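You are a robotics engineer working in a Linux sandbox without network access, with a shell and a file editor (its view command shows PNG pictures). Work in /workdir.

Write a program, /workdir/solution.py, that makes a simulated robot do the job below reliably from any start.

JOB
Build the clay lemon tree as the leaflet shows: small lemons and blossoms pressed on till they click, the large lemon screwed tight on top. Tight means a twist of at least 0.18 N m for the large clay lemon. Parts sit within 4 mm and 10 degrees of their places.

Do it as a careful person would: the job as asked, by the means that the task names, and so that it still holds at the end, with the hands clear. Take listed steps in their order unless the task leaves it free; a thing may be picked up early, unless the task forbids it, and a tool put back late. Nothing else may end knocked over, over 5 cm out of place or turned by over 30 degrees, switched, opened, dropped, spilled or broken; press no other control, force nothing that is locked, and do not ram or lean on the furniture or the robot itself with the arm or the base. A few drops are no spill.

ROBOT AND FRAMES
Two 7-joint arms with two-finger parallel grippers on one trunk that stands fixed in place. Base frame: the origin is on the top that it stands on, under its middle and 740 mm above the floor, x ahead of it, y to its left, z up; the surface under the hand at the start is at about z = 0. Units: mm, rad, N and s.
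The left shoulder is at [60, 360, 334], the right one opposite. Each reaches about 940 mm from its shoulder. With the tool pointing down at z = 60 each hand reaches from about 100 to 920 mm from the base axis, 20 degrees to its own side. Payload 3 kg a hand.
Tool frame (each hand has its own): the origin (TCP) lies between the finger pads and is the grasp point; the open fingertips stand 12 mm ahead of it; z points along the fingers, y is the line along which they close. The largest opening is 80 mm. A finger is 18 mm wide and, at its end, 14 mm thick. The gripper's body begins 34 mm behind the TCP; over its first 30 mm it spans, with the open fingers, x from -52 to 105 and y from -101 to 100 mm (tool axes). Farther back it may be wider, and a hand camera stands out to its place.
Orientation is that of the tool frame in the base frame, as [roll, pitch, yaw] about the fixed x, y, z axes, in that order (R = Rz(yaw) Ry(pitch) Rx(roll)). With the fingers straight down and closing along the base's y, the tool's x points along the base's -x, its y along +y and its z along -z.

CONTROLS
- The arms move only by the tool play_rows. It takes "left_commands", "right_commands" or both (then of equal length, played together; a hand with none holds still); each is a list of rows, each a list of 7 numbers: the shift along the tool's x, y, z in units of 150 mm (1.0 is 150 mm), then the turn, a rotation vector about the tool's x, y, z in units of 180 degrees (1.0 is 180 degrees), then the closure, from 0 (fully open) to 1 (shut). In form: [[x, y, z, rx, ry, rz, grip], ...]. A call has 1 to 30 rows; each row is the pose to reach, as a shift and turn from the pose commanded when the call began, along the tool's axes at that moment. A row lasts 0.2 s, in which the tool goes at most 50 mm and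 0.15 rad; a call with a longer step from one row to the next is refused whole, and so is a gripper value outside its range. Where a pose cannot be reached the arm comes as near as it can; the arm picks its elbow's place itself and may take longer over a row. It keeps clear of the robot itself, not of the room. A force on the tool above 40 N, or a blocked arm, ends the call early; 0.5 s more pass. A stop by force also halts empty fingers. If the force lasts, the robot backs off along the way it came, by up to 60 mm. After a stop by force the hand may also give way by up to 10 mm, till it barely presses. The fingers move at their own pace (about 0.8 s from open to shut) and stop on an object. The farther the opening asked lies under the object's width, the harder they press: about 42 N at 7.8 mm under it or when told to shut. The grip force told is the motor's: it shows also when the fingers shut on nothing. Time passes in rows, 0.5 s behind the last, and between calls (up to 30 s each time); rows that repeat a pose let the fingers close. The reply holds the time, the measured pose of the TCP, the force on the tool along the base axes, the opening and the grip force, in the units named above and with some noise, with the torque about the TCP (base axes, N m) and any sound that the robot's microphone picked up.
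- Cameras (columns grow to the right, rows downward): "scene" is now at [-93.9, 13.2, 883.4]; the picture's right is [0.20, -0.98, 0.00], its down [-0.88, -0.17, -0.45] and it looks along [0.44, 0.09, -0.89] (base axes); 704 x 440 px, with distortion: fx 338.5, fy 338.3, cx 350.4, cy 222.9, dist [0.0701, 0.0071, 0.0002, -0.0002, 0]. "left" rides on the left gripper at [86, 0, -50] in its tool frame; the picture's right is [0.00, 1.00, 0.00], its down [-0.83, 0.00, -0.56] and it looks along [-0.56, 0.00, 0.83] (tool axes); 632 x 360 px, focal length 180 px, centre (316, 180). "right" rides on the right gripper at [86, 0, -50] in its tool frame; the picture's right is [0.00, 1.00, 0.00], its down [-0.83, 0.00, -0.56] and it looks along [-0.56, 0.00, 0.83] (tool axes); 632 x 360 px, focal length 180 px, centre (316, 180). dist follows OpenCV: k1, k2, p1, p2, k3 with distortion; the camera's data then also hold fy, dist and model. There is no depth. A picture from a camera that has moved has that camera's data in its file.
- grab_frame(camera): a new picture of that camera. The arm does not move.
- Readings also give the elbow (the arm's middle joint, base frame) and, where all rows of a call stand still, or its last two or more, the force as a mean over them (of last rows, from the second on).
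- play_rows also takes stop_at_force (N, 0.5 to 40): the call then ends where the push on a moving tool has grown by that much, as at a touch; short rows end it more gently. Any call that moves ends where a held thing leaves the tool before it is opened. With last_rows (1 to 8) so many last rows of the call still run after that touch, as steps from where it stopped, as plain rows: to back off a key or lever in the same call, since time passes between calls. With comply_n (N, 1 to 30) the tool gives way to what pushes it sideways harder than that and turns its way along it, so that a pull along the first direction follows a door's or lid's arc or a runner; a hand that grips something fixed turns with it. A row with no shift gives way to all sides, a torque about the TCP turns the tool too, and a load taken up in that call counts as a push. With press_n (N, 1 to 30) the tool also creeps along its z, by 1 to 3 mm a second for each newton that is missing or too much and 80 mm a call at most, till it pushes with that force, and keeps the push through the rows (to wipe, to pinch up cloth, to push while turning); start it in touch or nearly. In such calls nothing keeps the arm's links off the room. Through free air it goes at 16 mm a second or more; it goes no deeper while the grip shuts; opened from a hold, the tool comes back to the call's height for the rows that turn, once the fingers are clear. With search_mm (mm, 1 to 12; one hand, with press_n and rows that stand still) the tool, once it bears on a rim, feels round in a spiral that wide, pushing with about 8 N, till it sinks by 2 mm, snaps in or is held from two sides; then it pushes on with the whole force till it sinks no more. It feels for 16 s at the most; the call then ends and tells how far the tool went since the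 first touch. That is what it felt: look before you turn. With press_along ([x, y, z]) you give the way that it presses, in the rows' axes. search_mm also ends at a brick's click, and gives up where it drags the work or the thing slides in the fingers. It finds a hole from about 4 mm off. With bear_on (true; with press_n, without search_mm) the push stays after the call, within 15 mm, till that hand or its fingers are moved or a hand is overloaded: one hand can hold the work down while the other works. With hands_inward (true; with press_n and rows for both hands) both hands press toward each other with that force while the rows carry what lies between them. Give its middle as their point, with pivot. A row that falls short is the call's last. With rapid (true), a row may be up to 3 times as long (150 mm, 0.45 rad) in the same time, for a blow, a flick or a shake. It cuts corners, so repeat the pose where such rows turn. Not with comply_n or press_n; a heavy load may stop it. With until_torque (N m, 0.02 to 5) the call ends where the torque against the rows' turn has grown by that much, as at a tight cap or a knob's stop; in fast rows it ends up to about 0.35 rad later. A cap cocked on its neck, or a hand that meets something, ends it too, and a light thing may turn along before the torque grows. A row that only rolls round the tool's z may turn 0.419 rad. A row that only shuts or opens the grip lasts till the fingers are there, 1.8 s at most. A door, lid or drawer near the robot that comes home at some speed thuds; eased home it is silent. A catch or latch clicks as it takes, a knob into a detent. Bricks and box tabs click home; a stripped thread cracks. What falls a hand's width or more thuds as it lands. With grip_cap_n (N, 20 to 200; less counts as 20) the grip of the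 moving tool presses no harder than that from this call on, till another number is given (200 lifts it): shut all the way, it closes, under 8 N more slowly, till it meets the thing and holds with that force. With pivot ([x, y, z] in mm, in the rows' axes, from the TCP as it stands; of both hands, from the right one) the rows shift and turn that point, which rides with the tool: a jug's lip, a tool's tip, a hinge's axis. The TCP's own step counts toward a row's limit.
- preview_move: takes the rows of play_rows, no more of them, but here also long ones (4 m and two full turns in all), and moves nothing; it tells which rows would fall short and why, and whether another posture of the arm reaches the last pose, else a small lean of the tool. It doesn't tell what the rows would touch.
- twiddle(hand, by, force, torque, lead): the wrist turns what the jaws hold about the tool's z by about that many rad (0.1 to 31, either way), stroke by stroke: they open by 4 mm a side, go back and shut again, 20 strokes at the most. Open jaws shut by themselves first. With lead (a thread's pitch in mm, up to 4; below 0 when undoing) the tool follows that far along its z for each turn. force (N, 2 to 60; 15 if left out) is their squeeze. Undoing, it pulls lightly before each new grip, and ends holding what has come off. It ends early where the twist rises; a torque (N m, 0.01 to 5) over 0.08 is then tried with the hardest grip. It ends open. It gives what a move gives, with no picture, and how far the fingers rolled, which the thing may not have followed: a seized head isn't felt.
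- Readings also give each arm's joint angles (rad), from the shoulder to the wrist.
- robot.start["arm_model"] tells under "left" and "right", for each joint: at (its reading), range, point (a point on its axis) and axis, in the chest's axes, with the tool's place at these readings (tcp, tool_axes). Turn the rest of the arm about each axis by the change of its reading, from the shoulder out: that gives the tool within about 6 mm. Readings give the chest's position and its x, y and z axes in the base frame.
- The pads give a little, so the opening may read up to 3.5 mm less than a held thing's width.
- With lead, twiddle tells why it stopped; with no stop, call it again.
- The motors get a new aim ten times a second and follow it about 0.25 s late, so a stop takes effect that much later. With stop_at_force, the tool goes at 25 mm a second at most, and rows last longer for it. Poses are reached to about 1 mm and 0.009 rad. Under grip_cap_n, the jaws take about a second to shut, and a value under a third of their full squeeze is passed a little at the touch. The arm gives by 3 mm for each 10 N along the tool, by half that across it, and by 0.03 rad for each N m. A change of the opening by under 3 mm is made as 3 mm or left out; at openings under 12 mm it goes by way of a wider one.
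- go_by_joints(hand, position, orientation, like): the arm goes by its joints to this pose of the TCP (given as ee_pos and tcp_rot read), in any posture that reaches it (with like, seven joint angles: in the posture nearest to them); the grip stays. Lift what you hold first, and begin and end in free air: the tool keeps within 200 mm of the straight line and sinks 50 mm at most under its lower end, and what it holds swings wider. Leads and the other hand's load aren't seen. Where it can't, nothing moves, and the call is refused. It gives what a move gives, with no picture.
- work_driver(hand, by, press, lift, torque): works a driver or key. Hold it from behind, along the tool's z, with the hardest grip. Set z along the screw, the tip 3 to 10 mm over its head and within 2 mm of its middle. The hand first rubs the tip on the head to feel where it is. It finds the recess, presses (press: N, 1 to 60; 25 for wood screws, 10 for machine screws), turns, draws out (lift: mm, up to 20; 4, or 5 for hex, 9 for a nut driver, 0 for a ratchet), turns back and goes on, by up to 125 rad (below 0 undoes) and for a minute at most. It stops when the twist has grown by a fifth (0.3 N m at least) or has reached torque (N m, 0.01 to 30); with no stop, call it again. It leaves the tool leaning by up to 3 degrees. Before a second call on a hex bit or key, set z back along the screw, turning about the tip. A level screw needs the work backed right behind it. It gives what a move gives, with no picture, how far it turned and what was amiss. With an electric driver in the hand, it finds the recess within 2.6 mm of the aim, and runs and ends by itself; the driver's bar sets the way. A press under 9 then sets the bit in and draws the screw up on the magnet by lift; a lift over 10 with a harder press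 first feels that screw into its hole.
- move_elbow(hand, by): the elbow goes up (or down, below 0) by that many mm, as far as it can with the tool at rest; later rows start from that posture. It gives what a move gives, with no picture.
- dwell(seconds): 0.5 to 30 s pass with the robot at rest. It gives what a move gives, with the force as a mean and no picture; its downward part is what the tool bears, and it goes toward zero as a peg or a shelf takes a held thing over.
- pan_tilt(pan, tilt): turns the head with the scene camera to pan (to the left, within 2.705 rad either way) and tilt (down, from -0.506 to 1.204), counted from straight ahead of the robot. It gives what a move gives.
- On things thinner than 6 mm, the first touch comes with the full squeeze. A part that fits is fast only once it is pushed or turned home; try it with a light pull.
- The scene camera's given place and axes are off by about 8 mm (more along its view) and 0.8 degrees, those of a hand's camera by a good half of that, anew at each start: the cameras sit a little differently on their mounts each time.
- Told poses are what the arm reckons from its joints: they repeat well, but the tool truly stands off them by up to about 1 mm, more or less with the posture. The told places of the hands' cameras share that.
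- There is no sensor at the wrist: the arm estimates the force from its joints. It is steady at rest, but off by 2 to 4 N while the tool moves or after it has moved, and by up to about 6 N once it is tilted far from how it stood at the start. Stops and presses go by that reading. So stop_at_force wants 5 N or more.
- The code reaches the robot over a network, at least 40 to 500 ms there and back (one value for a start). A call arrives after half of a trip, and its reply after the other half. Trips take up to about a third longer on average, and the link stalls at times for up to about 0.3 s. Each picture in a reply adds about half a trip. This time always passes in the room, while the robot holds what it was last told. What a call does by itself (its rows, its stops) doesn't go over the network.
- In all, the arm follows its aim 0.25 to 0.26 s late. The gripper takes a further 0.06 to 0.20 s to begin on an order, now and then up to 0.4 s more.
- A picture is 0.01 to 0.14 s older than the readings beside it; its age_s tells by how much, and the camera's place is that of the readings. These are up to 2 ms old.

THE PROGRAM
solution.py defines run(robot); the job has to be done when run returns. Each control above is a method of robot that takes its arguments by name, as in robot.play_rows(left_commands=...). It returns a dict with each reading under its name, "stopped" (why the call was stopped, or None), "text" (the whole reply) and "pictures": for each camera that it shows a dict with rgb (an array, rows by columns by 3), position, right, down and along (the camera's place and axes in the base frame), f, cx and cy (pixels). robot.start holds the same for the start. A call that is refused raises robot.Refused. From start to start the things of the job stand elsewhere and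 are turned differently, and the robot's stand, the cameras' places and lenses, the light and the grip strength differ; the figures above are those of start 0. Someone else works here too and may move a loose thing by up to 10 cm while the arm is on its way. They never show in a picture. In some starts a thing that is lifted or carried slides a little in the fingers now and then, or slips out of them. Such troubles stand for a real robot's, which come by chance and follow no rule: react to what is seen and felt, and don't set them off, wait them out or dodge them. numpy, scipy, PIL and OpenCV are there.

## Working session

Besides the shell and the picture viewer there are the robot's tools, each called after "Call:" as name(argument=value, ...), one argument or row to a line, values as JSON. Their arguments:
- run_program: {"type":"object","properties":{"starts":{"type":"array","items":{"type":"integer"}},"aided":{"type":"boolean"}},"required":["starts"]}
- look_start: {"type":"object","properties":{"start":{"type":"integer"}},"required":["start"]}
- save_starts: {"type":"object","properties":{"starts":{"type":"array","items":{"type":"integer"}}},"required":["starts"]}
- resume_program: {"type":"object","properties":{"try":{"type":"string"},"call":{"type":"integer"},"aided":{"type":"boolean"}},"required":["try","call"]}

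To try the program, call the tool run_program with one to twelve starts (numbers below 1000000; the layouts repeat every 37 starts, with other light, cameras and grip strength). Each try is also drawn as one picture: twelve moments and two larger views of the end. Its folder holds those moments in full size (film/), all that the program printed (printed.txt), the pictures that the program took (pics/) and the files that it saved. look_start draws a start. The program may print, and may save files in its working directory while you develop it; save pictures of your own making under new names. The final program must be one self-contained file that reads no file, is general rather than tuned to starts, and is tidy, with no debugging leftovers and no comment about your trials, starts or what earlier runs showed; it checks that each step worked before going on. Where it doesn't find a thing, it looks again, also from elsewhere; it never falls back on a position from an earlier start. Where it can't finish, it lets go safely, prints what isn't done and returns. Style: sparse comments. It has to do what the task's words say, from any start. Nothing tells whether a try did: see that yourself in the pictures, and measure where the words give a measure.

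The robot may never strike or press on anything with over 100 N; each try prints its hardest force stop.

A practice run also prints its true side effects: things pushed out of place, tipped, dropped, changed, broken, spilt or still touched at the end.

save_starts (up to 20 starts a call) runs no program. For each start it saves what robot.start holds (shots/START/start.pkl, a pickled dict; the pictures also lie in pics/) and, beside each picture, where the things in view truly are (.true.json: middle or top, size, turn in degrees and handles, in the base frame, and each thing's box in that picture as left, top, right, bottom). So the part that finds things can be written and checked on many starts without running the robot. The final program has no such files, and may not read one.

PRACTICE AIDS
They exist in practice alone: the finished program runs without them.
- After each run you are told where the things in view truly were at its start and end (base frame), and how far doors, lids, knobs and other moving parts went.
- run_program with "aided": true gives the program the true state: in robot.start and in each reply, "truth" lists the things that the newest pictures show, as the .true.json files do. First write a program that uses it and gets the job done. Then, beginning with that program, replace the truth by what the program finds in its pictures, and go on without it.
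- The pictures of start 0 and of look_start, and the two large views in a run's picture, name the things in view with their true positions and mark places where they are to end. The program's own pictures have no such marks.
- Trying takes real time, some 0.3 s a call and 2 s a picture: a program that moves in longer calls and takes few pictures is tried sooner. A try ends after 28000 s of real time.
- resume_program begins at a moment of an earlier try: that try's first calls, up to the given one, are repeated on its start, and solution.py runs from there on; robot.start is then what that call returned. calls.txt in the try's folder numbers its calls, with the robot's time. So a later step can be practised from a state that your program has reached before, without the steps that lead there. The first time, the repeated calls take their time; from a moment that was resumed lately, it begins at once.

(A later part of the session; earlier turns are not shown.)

```bash
cd /workdir; cat src/a_geom.py src/b_kin.py src/c_world.py src/d_arm.py
```

```text
"""Builds the clay lemon tree with two arms, guided by the hand cameras."""
import contextlib
import itertools
import warnings
from dataclasses import dataclass, field, replace

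import cv2
import numpy as np
from scipy import ndimage
from scipy.sparse.csgraph import dijkstra
from scipy.spatial.transform import Rotation

X, Y, Z = np.eye(3)
DOWN = np.diag([-1.0, 1.0, -1.0])
deg = np.radians
warnings.filterwarnings('ignore', 'Gimbal lock')


class Trouble(Exception):
    """A step did not work; it may be tried again."""


class NoWay(Trouble):
    """A move could not be planned; nothing was touched."""


class Gone(Trouble):
    """A part is not where it was believed to be."""


# ---------------------------------------------------------------- geometry

def unit(v):
    v = np.asarray(v, float)
    return v / np.maximum(np.linalg.norm(v, axis=-1, keepdims=True), 1e-12)


def norm(v):
    return np.sqrt(np.einsum('...i,...i', v, v))


def turn(v):
    return Rotation.from_rotvec(v).as_matrix()


def turn_of(R):
    return Rotation.from_matrix(R).as_rotvec()


def angle(a, b):
    return np.arccos(np.clip(unit(a) @ unit(b), -1, 1))


def heading(a):
    return np.array([np.cos(a), np.sin(a), 0.0])


def swing(a, b):
    """The shortest turn that takes direction a to b."""
    n = np.cross(a, b)
    if norm(n) < 1e-9:
        n = np.cross(a, X if abs(a[0]) < 0.9 else Y)
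    return turn(unit(n) * angle(a, b))


def tool_axes(yaw, lean=0.0):
    """Fingers down, the camera towards yaw + pi; a positive lean tips the wrist towards yaw."""
    return turn(Z * yaw) @ turn(Y * lean) @ DOWN


class Pose:
    def __init__(self, p=(0, 0, 0), R=None):
        self.p = np.array(p, float)
        self.R = np.eye(3) if R is None else np.array(R, float)

    def __matmul__(self, other):
        if isinstance(other, Pose):
            return Pose(self.p + self.R @ other.p, self.R @ other.R)
        return np.asarray(other, float) @ self.R.T + self.p

    def inv(self):
        return Pose(-self.R.T @ self.p, self.R.T)

    def moved(self, shift):
        return Pose(self.p + shift, self.R)

    def turned(self, rotvec, about=None):
        about = self.p if about is None else about
        R = turn(rotvec)
        return Pose(about + R @ (self.p - about), R @ self.R)

    @property
    def axis(self):
        return self.R[:, 2]

    @property
    def yaw(self):
        return np.arctan2(self.R[1, 0], self.R[0, 0])


def level_frame(pose):
    """The same axis and origin, spun so that y is level."""
    across = np.cross(Z, pose.axis)
    y = unit(across) if norm(across) > 0.05 else unit(Y - pose.axis * pose.axis[1])
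    return Pose(pose.p, np.column_stack([np.cross(y, pose.axis), y, pose.axis]))


class View:
    """A picture with the pose of its camera (x right, y down, z along)."""

    def __init__(self, picture):
        self.rgb = np.ascontiguousarray(picture['rgb'][..., :3])
        self.f, self.centre = picture['f'], np.array([picture['cx'], picture['cy']], float) - 0.5
        if 'dist' in picture:
            K = np.array([[self.f, 0, self.centre[0]], [0, picture.get('fy', self.f), self.centre[1]], [0, 0, 1]])
            square = K.copy()
            square[1, 1] = self.f
            self.rgb = cv2.undistort(self.rgb, K, np.array(picture['dist'], float), None, square)
        axes = np.column_stack([picture[k] for k in ('right', 'down', 'along')])
        self.told = Pose(picture['position'], Rotation.from_matrix(axes).as_matrix())
        self.smooth = cv2.GaussianBlur(self.rgb.astype(np.float32), (0, 0), 0.5)
        self.usual = cv2.medianBlur(self.rgb, 41)
        self.size = np.array(self.rgb.shape[1::-1])
        self.fingers, self.screens = [], []
        self.adjust(Pose(), np.ones(3))

    def adjust(self, correction, balance):
        self.pose, self.balance, self.maps = self.told @ correction, balance, {}
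        self.cover = np.full(self.rgb.shape[:2], np.inf, np.float32)
        for points in self.fingers:
            self.screen(points, 0.0)
        for points in self.screens:
            self.screen(points)

    def screen(self, points, depth=None):
        """Marks what lies behind the convex body with these corners as hidden."""
        depths = self.depth(points)
        if depths.min() > 5:
            mask = np.zeros(self.cover.shape, np.uint8)
            cv2.fillConvexPoly(mask, cv2.convexHull(np.int32(np.round(self.project(points)))), 1)
            np.minimum(self.cover, depths.mean() if depth is None else depth, self.cover, where=mask > 0)

    def depth(self, points):
        return (np.asarray(points) - self.pose.p) @ self.pose.axis

    def project(self, points):
        c = (np.asarray(points) - self.pose.p) @ self.pose.R
        return c[..., :2] / np.maximum(c[..., 2:], 1e-3) * self.f + self.centre

    def at_height(self, pixels, z):
        xy = (np.asarray(pixels, float) - self.centre) / self.f
        ray = np.concatenate([xy, np.ones_like(xy[..., :1])], -1) @ self.pose.R.T
        return self.pose.p + ray * ((z - self.pose.p[2]) / np.minimum(ray[..., 2:], -1e-3))

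    def sees(self, points, pixels=None, margin=5):
        pixels = self.project(points) if pixels is None else pixels
        inside = np.all((pixels >= margin) & (pixels <= self.size - 1 - margin), -1)
        at = np.clip(pixels + 0.5, 0, self.size - 1).astype(int)
        return inside & (self.depth(points) < self.cover[at[..., 1], at[..., 0]])

# ---------------------------------------------------------------- kinematics

class Chain:
    """Forward and inverse kinematics of one arm, for many postures at once."""

    def __init__(self, model, chest):
        self.at = np.array(model['at'])
        self.low, self.high = np.array(model['range']).T
        self.points = chest @ np.array(model['point'])
        self.axes = unit(np.array(model['axis']) @ chest.R.T)
        self.tool = chest @ Pose(model['tcp'], Rotation.from_matrix(np.array(model['tool_axes']).T).as_matrix())
        self.skew = np.array([np.cross(np.eye(3), a) for a in self.axes])

    def forward(self, q):
        """Tool places and axes, and the joints' points and axes."""
        change = np.atleast_2d(q) - self.at
        R, p = np.tile(np.eye(3), (len(change), 1, 1)), np.zeros((len(change), 3))
        points, axes = [], []
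        for i, K in enumerate(self.skew):
            points.append(R @ self.points[i] + p)
            axes.append(R @ self.axes[i])
            a = change[:, i, None, None]
            R = R @ (np.eye(3) + np.sin(a) * K + (1 - np.cos(a)) * (K @ K))
            p = points[-1] - R @ self.points[i]
        return R @ self.tool.p + p, R @ self.tool.R, np.stack(points, 1), np.stack(axes, 1)

    def inverse(self, p, R, seed, steps=40):
        """Postures near the seeds that keep off the joint limits, and which of them reach their pose."""
        q = np.array(seed, float)
        low, high = self.low + 0.06, self.high - 0.06
        for step in range(steps + 1):
            at, axes_now, points, axes = self.forward(q)
            error = np.hstack([(p - at) / 300, turn_of(R @ axes_now.transpose(0, 2, 1))])
            if step == steps:
                break
            J = np.concatenate([np.cross(axes, at[:, None] - points) / 300, axes], 2)
            inverse = J @ np.linalg.inv(J.transpose(0, 2, 1) @ J + 1e-3 * np.eye(6))
            relief = 0.4 * (np.maximum(low + 0.3 - q, 0) - np.maximum(q - high + 0.3, 0)) * (step < steps - 6)
            change = relief + np.einsum('nij,nj->ni', inverse, error - np.einsum('nij,ni->nj', J, relief))
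            change *= np.minimum(1, 0.4 / np.maximum(np.abs(change).max(1, keepdims=True), 1e-9))
            q = np.clip(q + change, low, high)
        return q, norm(error) < 3e-3

    def slack(self, q):
        return np.minimum(q - self.low, self.high - q).min(-1)


# ---------------------------------------------------------------- room and clearances

BOARD_TOP, POT_HALF, POT_TOP, ROD_TOP = 9.0, 55.0, 60.0, 200.0
LEAFLET_WIDTH = 436.0
CORNERS = np.array(list(itertools.product((-1, 1), repeat=3)))
NO_BALLS = np.zeros((0, 4))


def balls(points, radius):
    points = np.reshape(points, (-1, 3))
    return np.column_stack([points, np.broadcast_to(radius, len(points))])


def chain_of_balls(a, b, radius, spacing=None):
    count = int(np.ceil(norm(np.subtract(b, a)) / (spacing or radius))) + 1
    return balls(np.linspace(a, b, count), radius)


def place_balls(pose, local):
    return balls(pose @ local[:, :3], local[:, 3])


def ball_corners(ball):
    return ball[:3] + ball[3] * unit([c for c in itertools.product((-1, 0, 1), repeat=3) if any(c)])


def box_distance(points, half):
    d = [np.abs(points[..., k]) - np.asarray(half)[..., k] for k in range(3)]
    return np.sqrt(sum(np.maximum(c, 0) ** 2 for c in d)) + np.minimum(np.maximum(np.maximum(d[0], d[1]), d[2]), 0)


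def hand_boxes(gap):
    """Middles, half sizes and roundings of boxes that cover a hand, in its tool frame."""
    boxes = [(-20, 20, -101, 101, -52, -34, 2), (-26, 26, -101, 101, -77, -48, 2), (-32, 32, -101, 101, -104, -72, 6),
             (-53, -26, -17, 17, -85, -47, 0), (75, 113, -15, 15, -87, -47, 12), (28, 58, -6, 6, -104, -78, 5),
             (52, 84, -6, 6, -92, -64, 5), (-11, 11, -gap / 2, gap / 2, -36, -28, 1), (-30, 30, -92, 92, -148, -100, 15), (-50, 50, -50, 50, -305, -92, 40)]
    for inner, outer, back, front, wide in ((0, 14.5, -9, 12, 9), (4, 21, -18, -7, 10), (8, 28, -36, -16, 11)):
        boxes += [(-wide, wide, gap / 2 + inner, gap / 2 + outer, back, front, 1),
                  (-wide, wide, -gap / 2 - outer, -gap / 2 - inner, back, front, 1)]
    boxes = np.array(boxes, float)
    low, high, rounding = boxes[:, 0:6:2], boxes[:, 1:6:2], boxes[:, 6]
    return (low + high) / 2, (high - low) / 2 - rounding[:, None], rounding


def box_gaps(p, R, gap, obstacles):
    """Least distance between the hand at each pose and the balls."""
    middles, halves, rounding = map(np.float32, hand_boxes(gap))
    least = np.full(len(p), 1e3)
    obstacles = obstacles[norm(obstacles[:, :3] - p.mean(0)) - obstacles[:, 3] < norm(p - p.mean(0)).max() + 340]
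    local = np.float32((obstacles[None, :, :3] - p[:, None]) @ R)
    near = box_distance(local - (30, 0, -140), (90, 105, 165)) - obstacles[:, 3] < 30
    poses, which = np.nonzero(near)
    d = box_distance(local[poses, which][:, None] - middles, halves) - rounding
    np.minimum.at(least, poses, d.min(1) - obstacles[which, 3])
    return least


class Room:
    """What stands still: the tiled top with its near left corner, the walls, the leaflet, the boards and the pot."""

    def __init__(self):
        self.corner = np.array([-150.0, 650.0, 0.0])
        self.leaflet = (-600.0, 600.0)
        self.boards = []
        self.pot = None

    def floor(self, points):
        """Height of the table or of a board under these points."""
        z = np.zeros(np.shape(points)[:-1])
        for board in self.boards:
            z[np.all(np.abs(board.pose.inv() @ points)[..., :2] < board.shape.half[:2], -1)] = BOARD_TOP
        return z

    def wall_distance(self, points):
        x, y, z = np.moveaxis(points - self.corner, -1, 0)
        window = np.hypot(np.maximum(757 - x, 0), np.maximum(195 - z, 0))
        leaflet = np.maximum.reduce([(588 - x) * 0.86 + z * 0.51, z - 270, self.leaflet[0] - points[..., 1], points[..., 1] - self.leaflet[1]]) - 3
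        counter = np.maximum(-40 - y, z - 150)
        shelf = np.maximum.reduce([-80 - y, 500 - x, 330 - z])
        door = np.hypot(np.maximum(x + 90, 0), np.maximum(y + 1100, 0))
        return np.minimum.reduce([778 - x, y + 1182, window, leaflet, counter, shelf, door])

    def distance(self, points):
        d = np.minimum(self.wall_distance(points), points[..., 2])
        for board in self.boards:
            d = np.minimum(d, box_distance(board.pose.inv() @ points, board.shape.half))
        if self.pot:
            d = np.minimum(d, box_distance(self.pot.pose.inv() @ points, (POT_HALF, POT_HALF, POT_TOP)))
        return d

    def edges(self):
        """Balls along the rod, the pegs and the edges that could reach between the corners of the hand."""
        leaflet = [chain_of_balls(self.corner * X + (590, y, 0), self.corner * X + (750, y, 262), 12) for y in self.leaflet]
        return np.vstack(leaflet + [part.balls for part in self.boards + [self.pot] if part])

    def hand_gaps(self, p, R, gap, obstacles, load=NO_BALLS):
        """Least distance of the hand, and of its load, from the room and the obstacles at each pose."""
        if len(p) > 100:
            return np.concatenate([self.hand_gaps(p[k:k + 100], R[k:k + 100], gap, obstacles, load) for k in range(0, len(p), 100)])
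        middles, halves, rounding = hand_boxes(gap)
        corners = balls(middles[:, None] + CORNERS * halves[:, None], np.repeat(rounding, 8))
        corners = np.vstack([corners, load])
        points = corners[:, :3] @ R.transpose(0, 2, 1) + p[:, None]
        least = np.minimum((self.distance(points) - corners[:, 3]).min(1), box_gaps(p, R, gap, obstacles))
        if len(load):
            least = np.minimum(least, ball_gaps(points[:, -len(load):], load[:, 3], obstacles))
        return least


def ball_gaps(points, radii, obstacles):
    """Least distance between each set of balls and the obstacles."""
    low, high = points.min((0, 1)) - radii.max() - 40, points.max((0, 1)) + radii.max() + 40
    obstacles = obstacles[np.all((obstacles[:, :3] + obstacles[:, 3:] > low) & (obstacles[:, :3] - obstacles[:, 3:] < high), 1)]
    if not len(obstacles):
        return np.full(len(points), 1e3)
    squares = (points ** 2).sum(-1)[..., None] + (obstacles[:, :3] ** 2).sum(-1) - 2 * points @ obstacles[:, :3].T
    return (np.sqrt(np.maximum(squares, 0)) - radii[:, None] - obstacles[:, 3]).min((1, 2))


LINK_RADII = np.array([58] * 4 + [64] * 3 + [58] * 3 + [60, 58] + [42, 38] + [56, 54])
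FOREARM = 12


def link_points(points, axes, side):
    """Middles of balls that cover the shoulder, the upper arm, the elbow, the forearm and the wrist."""
    shoulder, bend, elbow, wrist = points[:, 1], points[:, 2], points[:, 3], points[:, 5]
    upper = [shoulder + axes[:, 1] * k for k in (-72, -30, 30, 72)] + [shoulder + (bend - shoulder) * k for k in (0.35, 0.6, 0.85)]
    root = wrist - axes[:, 4] * np.einsum('ni,ni->n', wrist - elbow, axes[:, 4])[:, None]
    fore = [root + (wrist - root) * k - axes[:, 5] * side * out for k, out in ((0.2, 0), (0.42, 8), (0.62, 50), (0.8, 82), (1, 0), (1, 76))]
    return np.stack(upper + [elbow + axes[:, 3] * k for k in (-54, 0, 54)] + fore, 1)

# ---------------------------------------------------------------- an arm

OPEN = 80.0
REST = np.array([0, -0.7, 0, 1.85, 0, 1.95, -0.4])


def shortest_path(lengths, free, tries):
    """The shortest path from node 0 to node 1; its edges are checked only when they are needed."""
    checked = set()
    for _ in range(tries):
        before, path = dijkstra(lengths, indices=0, return_predecessors=True)[1], [1]
        while path[0] > 0:
            path.insert(0, before[path[0]])
        if path[0] < 0:
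            break
        for a, b in zip(path, path[1:]):
            if (a, b) not in checked and not free(a, b):
                lengths[a, b] = lengths[b, a] = 0
                break
            checked.add((a, b))
        else:
            return path


class Arm:
    def __init__(self, rig, name):
        self.rig, self.name = rig, name
        start = rig.robot.start
        self.chain = Chain(start['arm_model'][name], Pose(start['chest position'], np.array(start['chest axes']).T))
        self.shoulder = self.chain.points[0]
        self.side = np.sign(self.shoulder[1])
        self.closure = 1 - min(self.gap / OPEN, 1) if self.gap < 78 else 0.0
        self.correction, self.balance = Pose(), np.ones(3)
        self.mount = self.pose.inv() @ View(start['pictures'][name]).told
        self.held, self.width, self.heard = None, 0.0, ''
        self.failed, self.refused = [], []
        self.column = self.column_balls()
        self.resting = self.body(REST)

    def reading(self, key):
        return self.rig.state[f'{self.name}_{key}']

    @property
    def pose(self):
        return Pose(self.reading('ee_pos'), Rotation.from_euler('xyz', self.reading('tcp_rot')).as_matrix())

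    @property
    def q(self):
        return np.array(self.reading('joint angles'))

    @property
    def gap(self):
        return self.reading('finger_gap')

    @property
    def other(self):
        return self.rig.arms[self.rig.arms[0] is self]

    @property
    def load(self):
        return self.held.balls if self.held else NO_BALLS

    @property
    def parked(self):
        return np.abs(self.q - REST).max() < 0.2

    def distrust(self, tool):
        """The cost of a tool pose for being like one that has failed."""
        likeness = [max(norm(tool.p - t.p) / 15, norm(turn_of(tool.R @ t.R.T)) / 0.35) for t in self.failed if norm(tool.p - t.p) < 15]
        return sum(np.inf if k < 0.3 else 4.0 for k in likeness if k < 1)

    def look(self):
        self.still()
        view = View(self.rig.robot.grab_frame(camera=self.name)['pictures'][self.name])
        view.fingers = hand_screens(self.pose, self.gap)
        view.screens = [ball_corners(ball) for arm in self.rig.arms for ball in arm.links()]
        if self.rig.room.pot:
            view.screens.append(self.rig.room.pot.pose @ POT_BODY)
        view.adjust(self.correction, self.balance)
        return view

    def aim(self, target, distance, yaw, lean):
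        """The tool pose from which the camera sees the target in the middle of its picture."""
        R = tool_axes(yaw, lean)
        return Pose(target - R @ (self.mount.p + self.mount.axis * distance), R)

    # clearances

    def column_balls(self):
        """Balls that cover what the hand must keep off on the robot's own stand."""
        foot = self.shoulder * (X + Y)
        base = [chain_of_balls(foot + (x, 0, 10), foot + (x, 0, 110), radius, 20) for x, radius in ((0, 98), (-35, 96), (-70, 96))]
        return np.vstack([chain_of_balls(foot + Z * 130, self.shoulder, 60, 25), *base,
                          chain_of_balls((15, 0, 20), (15, 0, 70), 55, 25), chain_of_balls((-10, 0, 90), (-60, 0, 800), 42, 35),
                          balls((-90, 0, 880), 110), *(chain_of_balls((x, 0, 40), (x - 50, 0, 760), 42, 120) for x in (-130, -250))])

    def links(self, q=None):
        points, axes = self.chain.forward(self.q if q is None else q)[2:]
        stand = chain_of_balls(self.shoulder * (X + Y) + Z * 20, self.shoulder, 62, 45)
        return np.vstack([balls(link_points(points, axes, self.side)[0], LINK_RADII), stand])

    def body(self, q):
        p, R = self.chain.forward(q)[:2]
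        hand = [(0, y, -75, 48) for y in (-70, 0, 70)] + [(0, y, -10, 30) for y in (-35, 35)] + [(92, 0, -67, 25)]
        hand += [(0, 0, z, 55) for z in (-130, -190, -250)]
        return np.vstack([self.links(q), place_balls(Pose(p[0], R[0]), np.array(hand))])

    def link_gaps(self, q, obstacles):
        """Least distance of the arm's links from the room, the obstacles and the robot itself."""
        p, R, points, axes = self.chain.forward(q)
        links = link_points(points, axes, self.side)
        least = np.minimum((self.rig.room.distance(links) - LINK_RADII).min(1), ball_gaps(links, LINK_RADII, obstacles))
        least = np.minimum(least, ball_gaps(links, LINK_RADII, np.vstack([self.other.resting, self.other.column])) - 10)
        for posture in self.refused:
            least[np.abs(q - posture)[:, :6].max(1) < min(0.2, np.abs(self.q - posture)[:6].max() - 0.02)] = -np.inf
        return np.minimum(least, ball_gaps(links[:, FOREARM:], LINK_RADII[FOREARM:], self.column) - 5)

    def hand_gaps(self, p, R, gap, obstacles, load=NO_BALLS):
        other_stand = chain_of_balls(self.other.shoulder * (X + Y) + Z * 200, self.other.shoulder, 86, 25)
        robot = np.vstack([self.column, self.other.column, self.other.resting + (0, 0, 0, 6), other_stand + (0, 0, 0, 2)]) - (0, 0, 0, 2)
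        return self.rig.room.hand_gaps(p, R, gap, np.vstack([obstacles, robot]), load)

    def gaps(self, q, obstacles):
        p, R = self.chain.forward(q)[:2]
        return np.minimum(self.hand_gaps(p, R, self.gap, obstacles, self.load), self.link_gaps(q, obstacles))

    def postures(self, ways, obstacles):
        """For each way, a list of tool poses, the best posture at its first pose and that posture's cost."""
        p, R = np.array([[t.p for t in way] for way in ways]), np.array([[t.R for t in way] for way in ways])
        bearing = -self.side * np.arctan2(*(p[:, 0] - self.shoulder).T[1::-1])
        swivels = [(s, r) for s in (-1.5, -0.7, 0, 0.7, 1.5) for r in (-2.7, -0.8, 1.1)]
        seeds = np.array([[self.q] + [(b + s, -0.3, -s * 0.8, 2.3, 0, 1.1, r) for s, r in swivels] for b in bearing])
        q = np.clip(seeds.reshape(-1, 7), self.chain.low + 0.1, self.chain.high - 0.1)
        cost, first = np.zeros(len(q)), None
        for k in range(p.shape[1]):
            before = q
            q, reached = self.chain.inverse(np.repeat(p[:, k], seeds.shape[1], 0), np.repeat(R[:, k], seeds.shape[1], 0),
                                            q, 12 if k else 40)
            first = first if k else q
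            cost[~reached | (k > 0) & (np.abs(q - before).max(1) > 1.0)] = np.inf
            live = np.isfinite(cost)
            if not live.any():
                break
            room = self.link_gaps(q[live], obstacles)
            strain = 12 * np.maximum(0.4 - self.chain.slack(q[live]), 0) + 0.06 * np.maximum(50 - room, 0)
            strain += 6 * np.maximum(0.3 - np.abs(q[live, 5] - np.pi), 0) + 4 * np.maximum(0.9 - q[live, 3], 0) + 15 * np.maximum(q[live, 3] - 2.72, 0)
            cost[live] = np.where(room < 12, np.inf, np.maximum(cost[live], strain))
        cost += 0.15 * norm((first - self.q) * (1, 1, 1, 1, 1, 1, 0.5)) + 0.3 * np.abs(first[:, 2]) + 0.2 * np.abs(first[:, 4])
        cost, first = cost.reshape(len(ways), -1), first.reshape(len(ways), -1, 7)
        best = cost.argmin(1)
        return first[np.arange(len(ways)), best], cost.min(1)

    # moves

    def rows(self, target, step=45.0):
        now = self.pose
        shift, spin = now.R.T @ (target.p - now.p), turn_of(now.R.T @ target.R)
        count = int(max(1, np.ceil(norm(shift) / step), np.ceil(norm(spin) / 0.14)))
        return [[*(shift * k / count / 150).tolist(), *(spin * k / count / np.pi).tolist(), self.closure] for k in range(1, count + 1)]

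    def call(self, control, **arguments):
        reply = self.rig.call(control, **arguments)
        self.heard += reply['text']
        return reply

    def play(self, rows, **options):
        return self.call('play_rows', **{self.name + '_commands': rows}, **options)

    def still(self, count=1, **options):
        return self.play([[0, 0, 0, 0, 0, 0, self.closure]] * count, **options)

    def line(self, target, step=45.0, within=2.5, **options):
        """Goes straight to the target; tells why it was stopped, if it was."""
        for _ in range(4):
            stopped = self.play(self.rows(target, step)[:30], **options)['stopped']
            if stopped or norm(self.pose.p - target.p) < within:
                return stopped
        if norm(self.pose.p - target.p) > 2.5:
            raise Trouble(f'the {self.name} arm fell short')

    def rise(self, height, **options):
        """Goes up, and a little away from the other arm's base if that is near."""
        away = (self.pose.p - self.other.shoulder) * (X + Y)
        return self.line(self.pose.moved(Z * height + unit(away) * 6 * (norm(away) < 200)), 16, **options)

    def push(self, direction, force, rows, **options):
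        return self.still(rows, press_n=force, press_along=(self.pose.R.T @ direction).tolist(), **options)

    def can_follow(self, target):
        rows = self.rows(target, max(10.0, norm(target.p - self.pose.p) / 29))
        return 'fall short' not in self.rig.robot.preview_move(**{self.name + '_commands': rows[:30]})['text']

    def set_gap(self, gap, **options):
        self.closure = float(np.clip(1 - gap / OPEN, 0, 1))
        return self.still(**options)

    def route(self, goal, obstacles):
        """Postures from here to the goal, joined by free straight lines of the joints."""
        ends = np.array([self.q, goal])
        end_gaps = self.gaps(ends, obstacles)

        def clear(q):
            near_ends = (end_gaps + 1.8 * room * np.abs(q[:, None] - ends).max(2)).min(1) - 3
            return self.gaps(q, obstacles) > np.minimum(room, near_ends)

        def free(a, b):
            q = np.linspace(graph[a], graph[b], int(np.abs(graph[b] - graph[a]).max() * 440 / room) + 3)
            return clear(q[2::5]).all() and clear(q).all()

        seeds = np.repeat([ends[0], ends.mean(0), goal], 4, 0)
        p, R = self.chain.forward(seeds)[:2]
        lifts = np.tile([35, 80, 140, 220], 3)[:, None]
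        inward = unit(((330, self.side * 150, 0) - p) * (X + Y)) * (lifts - 35) * 0.3
        nodes = np.vstack([self.chain.inverse(p + Z * lifts + inward, R, seeds, 12)[0], REST])
        for room, spread, count in ((22, 0, 0), (22, 0.4, 60), (22, 0.8, 200), (14, 0.2, 150), (9, 0.4, 200)):
            random = nodes[self.rig.random.integers(13, size=count)] + self.rig.random.normal(0, spread, (count, 7))
            nodes = np.vstack([nodes, np.clip(random, self.chain.low + 0.2, self.chain.high - 0.2)])
            graph = np.vstack([ends, nodes[clear(nodes)]])
            path = shortest_path(norm(graph[:, None] - graph) ** (1 + 0.5 * (room < 20)) + 0.4, free, 40 + count)
            if path:
                return list(graph[path[1:]])
        raise NoWay(f'no free way for the {self.name} arm')

    def swing_to(self, q, target=None, splits=2):
        """Goes straight by the joints; a posture that the robot refuses is noted."""
        p, R = self.chain.forward(q)[:2]
        target = target or Pose(p[0], R[0])
        try:
            reply = self.rig.call('go_by_joints', hand=self.name, position=target.p.tolist(), like=q.tolist(),
                                  orientation=Rotation.from_matrix(target.R).as_euler('xyz').tolist())
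        except NoWay:
            if splits:
                return self.swing_to((self.q + q) / 2, None, splits - 1) and self.swing_to(q, target, splits - 1)
            if np.abs(q - REST).max() > 0.4:
                self.refused.append(q)
            return False
        if reply['stopped']:
            raise Trouble(f'move stopped: {reply["stopped"]}')
        return True

    def go_round(self, q, target=None):
        way = self.route(q, self.rig.obstacles())
        return all(self.swing_to(via) for via in way[:-1]) and self.swing_to(q, target)

    def travel(self, target, q=None, then=None):
        """Parks the other arm and goes to the target by a free way, in a posture from which it can go on."""
        self.other.park()
        for attempt in range(3):
            if q is None or attempt:
                (q,), (cost,) = self.postures([[target, then or target]], self.rig.obstacles())
                if not np.isfinite(cost):
                    break
            if self.go_round(q, target):
                return
        raise NoWay(f'the {self.name} arm cannot reach {target.p.round()}')

    def park(self):
        if not self.parked and not any(self.go_round(REST) for _ in range(4)):
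            raise NoWay(f'the {self.name} arm cannot be parked')

    def approach(self, option):
        """Goes to the option's approach pose, if it can go on from there; a failed option is not chosen again."""
        self.failed.append(option.tool)
        with contextlib.suppress(NoWay):
            self.travel(option.above, option.q, option.tool)
            if not option.way.any() or self.can_follow(option.tool):
                self.failed.pop()
                return True
        return False
```

```bash
cd /workdir; cat src/h_plan.py src/j_rig.py
```

```text
# ---------------------------------------------------------------- choosing grasps

@dataclass(eq=False)
class Goal:
    """Where a part is let go; it comes in along the way and may be spun about its axis by any of the spins."""
    pose: Pose
    way: np.ndarray
    spins: np.ndarray
    cost: float = 0.0
    peg: int = None


@dataclass
class Option:
    """A tool pose, the way in from its approach pose, and the posture for that approach."""
    cost: float
    tool: Pose = None
    way: np.ndarray = None
    gap: float = 0.0
    part: Part = None
    goal: Goal = None
    width: float = 0.0
    leeway: float = 0.0
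    arm: Arm = None
    q: np.ndarray = None

    @property
    def above(self):
        return self.tool.moved(-self.way)


NOTHING = Option(np.inf)
SPINS = np.arange(24) * np.pi / 12
FINE_SPINS = np.arange(48) * np.pi / 24
LEANS = deg([0, 15, -15, 30, -30, 45, -45, 60, -60, 75, -75, 90, -90])
ALL_LEANS = deg(np.arange(-165, 181, 15))
SOCKET = 15.0
LEAN_TOLL = {LEMON: 2.0, BLOSSOM: 4.0, BIG_BRANCH: 3.0, SMALL_BRANCH: 3.0, BIG_LEMON: 1.5, LONG_TRUNK: 1.0, SHORT_TRUNK: 1.0}
# How far the fingers stay short of the middle, and how much wider they open than the part, each with its cost.
DEPTHS = ((0, 0.0), (3, 0.7), (6, 1.5), (8.5, 4.0))
MARGINS = ((16, 0.0), (9, 1.0), (5, 4.0))


def way_gaps(arm, options, way, obstacles, load=NO_BALLS):
    """Least clearance of the hand on its way to each of the options; the load counts only at the way's beginning."""
    p, R = np.array([c.tool.p for c in options]), np.array([c.tool.R for c in options])
    least = np.full(len(options), 1e3)
    for share in (0, 1, 0.2, 0.4, 0.7):
        live = least > 1
        if live.any():
            room = arm.hand_gaps((p - way * share)[live], R[live], options[0].gap, obstacles, load if share == 1 else NO_BALLS)
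            least[live] = np.minimum(least[live], room)
    return least


def best_option(arm, candidates, obstacles, load=NO_BALLS, limit=np.inf):
    """The cheapest of the candidates that leaves the hand and the arm clear all the way in."""
    candidates = [replace(c, cost=c.cost + arm.distrust(c.tool)) for c in candidates if c.cost < limit]
    for gap in sorted({c.gap for c in candidates}):
        group = [c for c in candidates if c.gap == gap]
        least = way_gaps(arm, group, np.array([c.way for c in group]), obstacles, load)
        for c, room in zip(group, least):
            c.cost = c.cost + 0.06 * max(8 - room, 0) ** 2 if room > 1 else np.inf
    queue = sorted(candidates, key=lambda c: c.cost)
    best = NOTHING
    while queue and queue[0].cost + 0.7 < min(best.cost, limit):
        batch, queue = [c for c in queue[:16] if c.cost < limit], queue[16:]
        for c, q, cost in zip(batch, *arm.postures([[c.above, c.tool] for c in batch], obstacles)):
            if c.cost + cost < min(best.cost, limit):
                best = replace(c, cost=c.cost + cost, arm=arm, q=q)
    return best


def easiest(arms, candidates, obstacles, limit=np.inf):
    return min((best_option(arm, candidates, obstacles, limit=limit) for arm in arms), key=lambda option: option.cost)


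def grasps(part, lean, spin=0.0, skew=0.0):
    """Ways to take the part with the tool leaning that much from its axis.

    The spin is counted from the twigs or petals. With a skew, the hand is turned about the vertical afterwards.
    """
    shape, height, width = part.shape, part.shape.waist, part.shape.width
    poses, spins = [level_frame(part.pose)], FINE_SPINS if part.lies else SPINS
    if shape.pegs:
        poses, spins, height = [part.pose], QUARTERS, 8 + 12 * np.cos(lean) + 9 * abs(np.sin(lean))
    elif skew:
        height = shape.height / 2
    elif shape is BLOSSOM and np.cos(lean) < -0.3:
        height, width = 1.0, SOCKET
    elif shape is BLOSSOM and not part.lies:
        poses, spins = [part.pose], np.arange(10) * np.pi / 5
    elif shape in TRUNKS:
        poses.append(poses[0] @ Pose(Z * shape.height, DOWN))
    found = []
    for pose, about in itertools.product(poses, spins + spin):
        middle, R = pose @ (Z * height), turn(Z * skew) @ pose.R @ tool_axes(about, lean)
        if R[2, 2] > -0.4 or abs(R[2, 1]) > 0.55:
            continue
        if skew:
            extent = (pose @ shape.points - middle) @ R[:, 1]
            middle, width = middle + R[:, 1] * (extent.min() + extent.max()) / 2, float(np.round(np.ptp(extent)))
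        way, taken = -50 * unit(Z - R[:, 1] * R[2, 1]), part if shape is BLOSSOM else replace(part, pose=pose)
        for (back, shallow), (margin, narrow) in itertools.product(DEPTHS[:1] if shape.pegs else DEPTHS, MARGINS):
            cost, tool = 6 * abs(R[2, 1]) + shallow + narrow, Pose(middle - R[:, 2] * back, R)
            found.append(Option(cost, tool, way, width + margin, taken, width=width, leeway=0.3 * width if skew else 4.0))
    return found


def mounting_turns(part):
    """Cost, lean, spin and skew of the grasps in which the part can be put on the tree."""
    spins = [(0.0, 0)]
    if part.shape.pegs:
        spins = [(0.0, spin) for spin in range(0, 90, 15)]
    elif part.shape is BLOSSOM and not part.lies:
        spins += [(1.5, 9), (1.5, -9), (2.5, 18)]
    return [(LEAN_TOLL[part.shape] * abs(lean) + 0.2 * (lean < 0) + cost, lean, deg(spin), 0.0) for lean in LEANS for cost, spin in spins]


def shifting_turns(part):
    """The same for all grasps that lift the part; those between the usual ones are tried last."""
    turns = [(cost, spin, 0) for cost, lean, spin, _ in mounting_turns(part) if not lean]
    if not part.lies:
        turns += [(6.0, deg(spin), 0) for spin in (5, -5)]
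    elif part.shape in (LEMON, BIG_LEMON):
        turns += [(6.0 if skew % 30 else 3.0, 0.0, skew) for skew in range(-75, 91, 15) if skew]
    else:
        turns += [(3.0, 0.0, 90), (6.0, 0.0, 15), (6.0, 0.0, -15), (8.0, 0.0, 30), (8.0, 0.0, -30)]
    return [(cost + rare, lean + deg(off), spin, deg(skew)) for lean in ALL_LEANS for cost, spin, skew in turns for rare, off in ((0, 0), (5, 7.5))]


def shoves(part, stroke):
    """Poses of the shut fingers beside the part, from which they push it along the stroke."""
    points, ahead = part.pose @ part.shape.points, unit(stroke)
    middle, side = (points.min(0) + points.max(0)) / 2, np.cross(Z, ahead)
    behind = middle * (X + Y) + ahead * ((points - middle) @ ahead).min() + Z * max(points[:, 2].min(), 0)
    pushed, found = replace(part, pose=part.pose.moved(stroke)), []
    for quarter, askew, lean in itertools.product(QUARTERS, deg([0, 20, -20]), deg([0, 20, -20, 32, -32, 44, -44, 56, -56])):
        R = tool_axes(np.arctan2(ahead[1], ahead[0]) + quarter + askew, lean)
        for back, aside, height in itertools.product((16, 24), (0, 6, -6, 11, -11), (4, 12, 17)):
            p = behind - ahead * back + side * aside + Z * (height + 12 * np.cos(lean) + 9 * abs(np.sin(lean)))
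            found.append(Option(3 * abs(askew) + abs(lean) + aside ** 2 / 40 + height ** 2 / 100, Pose(p, R), -50 * Z, part=pushed))
    return found


def plan_shove(arms, part, strokes, obstacles):
    """The easiest of the strokes, each given with a cost, on which neither the part nor the hand meets anything."""
    cover, best = part.balls + (0, 0, 3, 0), NOTHING
    for cost, stroke in sorted(strokes, key=lambda s: s[0]):
        path = cover[:, :3] + np.linspace(0 * stroke, stroke, 12)[:, None]
        room = np.minimum((arms[0].rig.room.distance(path) - cover[:, 3]).min(1), ball_gaps(path, cover[:, 3], obstacles))
        if cost + 2 < best.cost and room.min() > min(room[0], 2) - 3:
            options = shoves(part, stroke)
            gaps = way_gaps(arms[0], options, -stroke, obstacles)
            options = [replace(o, cost=o.cost + cost + 0.1 * max(14 - gap, 0) ** 2) for o, gap in zip(options, gaps) if gap > 1]
            option = easiest(arms, options, np.vstack([obstacles, part.balls]), best.cost)
            best = option if option.cost < best.cost else best
    return best


def placings(held, goals, gap):
    """Tool poses that bring the held part to the goals."""
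    found = []
    for goal in goals:
        for spin in goal.spins:
            pose = goal.pose @ Pose(R=turn(Z * spin))
            tool = pose @ held.pose.inv()
            if tool.R[2, 2] < 0.3 and abs(tool.R[2, 1]) < 0.35:
                found.append(Option(goal.cost + 3 * abs(tool.R[2, 1]), tool, goal.way, gap, replace(held, pose=pose), goal))
    return found


def plan_transfer(arms, part, goals, obstacles, turns, limit=np.inf):
    """The best grasp from which the same arm can bring the part to one of the goals with some room to spare."""
    around = np.vstack([obstacles, part.balls - (0, 0, 0, 4)])
    best = NOTHING
    for (cost, lean, spin, skew), arm in itertools.product(sorted(turns), sorted(arms, key=lambda a: norm(a.shoulder - part.centre))):
        spare = min(best.cost, limit) - cost
        if spare < 2:
            break
        pick = best_option(arm, grasps(part, lean, spin, skew), around, limit=spare - 2)
        if pick is not NOTHING:
            held = replace(part, pose=pick.tool.inv() @ pick.part.pose)
            place = best_option(arm, placings(held, goals, pick.width + 10), obstacles + (0, 0, 0, 1), held.balls, spare - pick.cost - 0.5)
            if place is not NOTHING:
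                best = replace(pick, cost=cost + pick.cost + place.cost)
    return best


def plan_view(arms, target, obstacles, earlier=()):
    """A close view of the target with a free line of sight, from a side not used in the earlier views."""
    sights = obstacles[norm(obstacles[:, :3] - target) > 30]
    best = NOTHING
    for arm in sorted(arms, key=lambda a: a.parked):
        candidates = []
        for distance, lean, yaw in itertools.product((150, 200, 270), deg([0, 25, 55, -25]), SPINS[::2]):
            tool = arm.aim(target, distance, yaw, lean)
            eye = tool @ arm.mount.p
            line = np.linspace(target, eye, 16)[None, 2:]
            cost = (distance - 150) / 30 + 4 * (lean - 0.2) ** 2 + 2 * (lean < 0) + arm.parked + 0.4 * np.clip(16 - ball_gaps(line, np.zeros(14), sights)[0], 0, 20)
            cost += sum(8 * max(0.9 - angle(eye - target, view.pose.p - target), 0) for view in earlier)
            candidates.append(Option(cost, tool, np.zeros(3), arm.gap))
        option = best_option(arm, candidates, obstacles + (0, 0, 0, 15), limit=best.cost)
        best = option if option.cost < best.cost else best
    return best

# ---------------------------------------------------------------- keeping track of the table

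SURVEY = [((480, 270), 420, 0, 0), ((300, 250), 350, 0, 25), ((330, 100), 410, 60, 0),
          ((350, 200), 390, -80, 10), ((200, 130), 400, -170, 5), ((180, 160), 380, -25, 50)]


class Rig:
    def __init__(self, robot):
        self.robot, self.state = robot, dict(robot.start)
        self.room = Room()
        self.loose, self.tree = [], []
        self.arms = [Arm(self, 'left'), Arm(self, 'right')]
        self.random = np.random.default_rng(1)

    def call(self, name, **arguments):
        try:
            reply = getattr(self.robot, name)(**arguments)
        except self.robot.Refused as refusal:
            raise NoWay(f'refused: {refusal}') from refusal
        self.state.update(reply)
        return reply

    def obstacles(self, but=None):
        return np.vstack([self.room.edges()] + [part.balls for part in self.loose + self.tree if part is not but])

    def overview(self):
        """Parks both arms and finds the room and the pot roughly, with the head's camera."""
        for arm in self.arms:
            arm.set_gap(OPEN)
            arm.line(Pose((400, arm.side * max(200, abs(arm.pose.p[1])), max(420, arm.pose.p[2])), DOWN))
        for arm in self.arms:
            arm.park()
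        self.call('pan_tilt', pan=0.0, tilt=1.15)
        view = View(self.robot.grab_frame(camera='scene')['pictures']['scene'])
        view.adjust(Pose(), white_balance([view]))
        self.room.corner = find_corner([view]) + (-20, 10, 0)
        self.room.pot = find_pot([view])

    def sweep(self, arm, vary):
        """Pictures of the arm's half of the table; with vary, from other places."""
        views = []
        arm.set_gap(OPEN)
        for (x, y), distance, yaw, lean in SURVEY:
            dx, dy, further, around = vary * self.random.uniform((-90, -90, -110, -40), (60, 150, 0, 40))
            target = np.array([x + dx, arm.side * (y + dy), 0])
            for rise in (0, 50, 100):
                tool = arm.aim(target, distance + further + rise, arm.side * deg(yaw + around), deg(lean))
                if arm.hand_gaps(tool.p[None], tool.R[None], OPEN, self.obstacles())[0] > 30:
                    with contextlib.suppress(NoWay):
                        arm.travel(tool)
                        views.append(arm.look())
                    break
        return views

    def calibrated_sweep(self, arm):
        views = []
        for attempt in range(4):
            views += self.sweep(arm, attempt > 0)
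            with contextlib.suppress(Trouble):
                arm.correction, doubt = calibrate(views)
                if doubt < 1.3:
                    arm.balance = white_balance(views)
                    for view in views:
                        view.adjust(arm.correction, arm.balance)
                    return views
        raise Trouble(f'the {arm.name} camera could not be calibrated')

    def measure(self):
        views = [view for arm in self.arms[::-1] for view in self.calibrated_sweep(arm)]
        self.room.corner = find_corner(views)
        self.room.leaflet = find_leaflet(views, self.room)
        self.survey(views)

    def survey(self, views=None):
        """Finds the pot, the boards and the parts that are not on the tree yet."""
        found, last_seen = [], self.loose
        for attempt in range(4):
            views = views or [view for arm in sorted(self.arms, key=lambda a: a.parked) for view in self.sweep(arm, attempt > 0)]
            if not attempt:
                self.locate_pot(views)
                self.room.boards = [board for board in find_boards(views, self.room) if board.score > 0.15]
            for view, part in itertools.product(views, self.tree):
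                for _, points in part.shape.pieces:
                    view.screen(part.pose @ points)
            found, views = find_parts(views, self.room, self.tree, found, last_seen), None
            self.loose = found + [part for part in last_seen if not any(overlap(part, p) for p in found)]
            if sum(part.score > SURE for part in found) + len(self.tree) == sum(KIT.values()):
                break
        self.loose = found
        for part in [part for part in found if part.score < SURE]:
            try:
                self.inspect(part)
            except Gone:
                self.loose.remove(part)

    def locate_pot(self, views):
        near = fit(self.room.pot, views, (8, 8, 0.5), 0.002, 0.2, (10, 7, 4, 2, 1.5), self.tree)
        pot = max(near, find_pot(views, self.tree), key=lambda p: p.score + 0.1 * (p is near))
        if pot.score < 0.15:
            raise Trouble('the pot was not found')
        self.move_pot(pot)

    def move_pot(self, pot):
        old = self.room.pot.pose
        pot.pose = pot.pose @ Pose(R=turn(Z * np.round((old.yaw - pot.pose.yaw) / QUARTERS[1]) * QUARTERS[1]))
        for part in self.tree:
            part.pose = pot.pose @ old.inv() @ part.pose
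        self.room.pot = pot

    def close_views(self, target, count=2, earlier=()):
        views = list(earlier)
        for _ in range(count + 3):
            option = plan_view(self.arms, target, self.obstacles(), views)
            if option is not NOTHING and option.arm.approach(option):
                views.append(option.arm.look())
            if option is NOTHING or len(views) == count:
                break
        return views

    def inspect(self, part):
        """Measures a loose part and its neighbours from close by, till it is clear how it lies."""
        for arm in self.arms:
            if arm.gap < 70:
                arm.set_gap(OPEN)
        others, views = [other for other in self.loose + self.tree if other is not part], []
        for count in (2, 3, 4):
            views = self.close_views(part.centre, count, views)
            if not views:
                return
            if part.shape.pegs:
                seen = fit(part, views, 3, 0.1, 0.1, (5, 3, 2, 1.5), nearby(part, others))
            else:
                spot = part.pose @ (Z * part.shape.height / 2) * (X + Y) + Z * (part.pose @ part.shape.points)[:, 2].min()
                seen = identify(part.shape, spot, views, others, [part.pose])
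            seen = settle(seen, views, self.room, nearby(seen, others))
            if seen.score < 0.3:
                raise Gone(f'the {part.shape.name} is not where it was')
            doubtful = part.shape in (LEMON, BIG_LEMON) and seen.lies and sum(end_vote(seen, view) for view in views) < 0.9
            if len(views) > 1 and not doubtful:
                break
        part.pose, part.score = seen.pose, seen.score
        for other in self.loose:
            if other is not part and norm(other.centre - part.centre) < 70:
                seen = fit(other, views, 2, 0.1, 0.2, (3, 2), [part])
                other.pose = seen.pose if seen.score > 0.4 else other.pose

    def crowding(self, spots, part):
        """The cost of having the part at each of the spots."""
        room = np.minimum(ball_gaps(spots[:, None] + Z * 15, np.zeros(1), self.obstacles(part)), self.room.wall_distance(spots + Z * 60) - 40)
        room -= part.shape.half[0]
        from_rod = norm((spots - self.room.pot.pose.p)[:, :2])
        from_arms = np.min([norm((spots - arm.shoulder)[:, :2]) for arm in self.arms], 0)
        cost = np.maximum(50 - room, 0) / 8 + np.maximum(240 - from_rod, 0) / 15 + np.maximum(280 - from_arms, 0) / 30
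        cost += np.maximum(200 - self.room.wall_distance(spots + Z * 160), 0) / 60
        return np.where((room > 8) & (spots[:, 0] > self.room.corner[0] + 120), cost, np.inf)

    def free_spots(self, part):
        """Open, flat places away from the tree, the nearest first."""
        spots = GRID[::5, ::5].reshape(-1, 3)
        spots = spots[(spots[:, 0] > 150) & (spots[:, 0] < 480) & (np.abs(spots[:, 1]) < 420)]
        spots = spots + Z * self.room.floor(spots)[:, None]
        ring = lathe([(part.shape.half[0] + 14, 0)], sides=12)
        flat = np.all(self.room.floor(spots[:, None] + ring) == spots[:, 2:], 1)
        cost = np.where(flat, self.crowding(spots, part) + norm(spots - part.centre) / 400 + self.random.uniform(0, 0.5, len(spots)), np.inf)
        chosen = []
        while len(chosen) < 4 and np.isfinite(cost.min()):
            chosen.append((spots[cost.argmin()], cost.min()))
            cost[norm(spots - chosen[-1][0]) < 90] = np.inf
        return chosen
```

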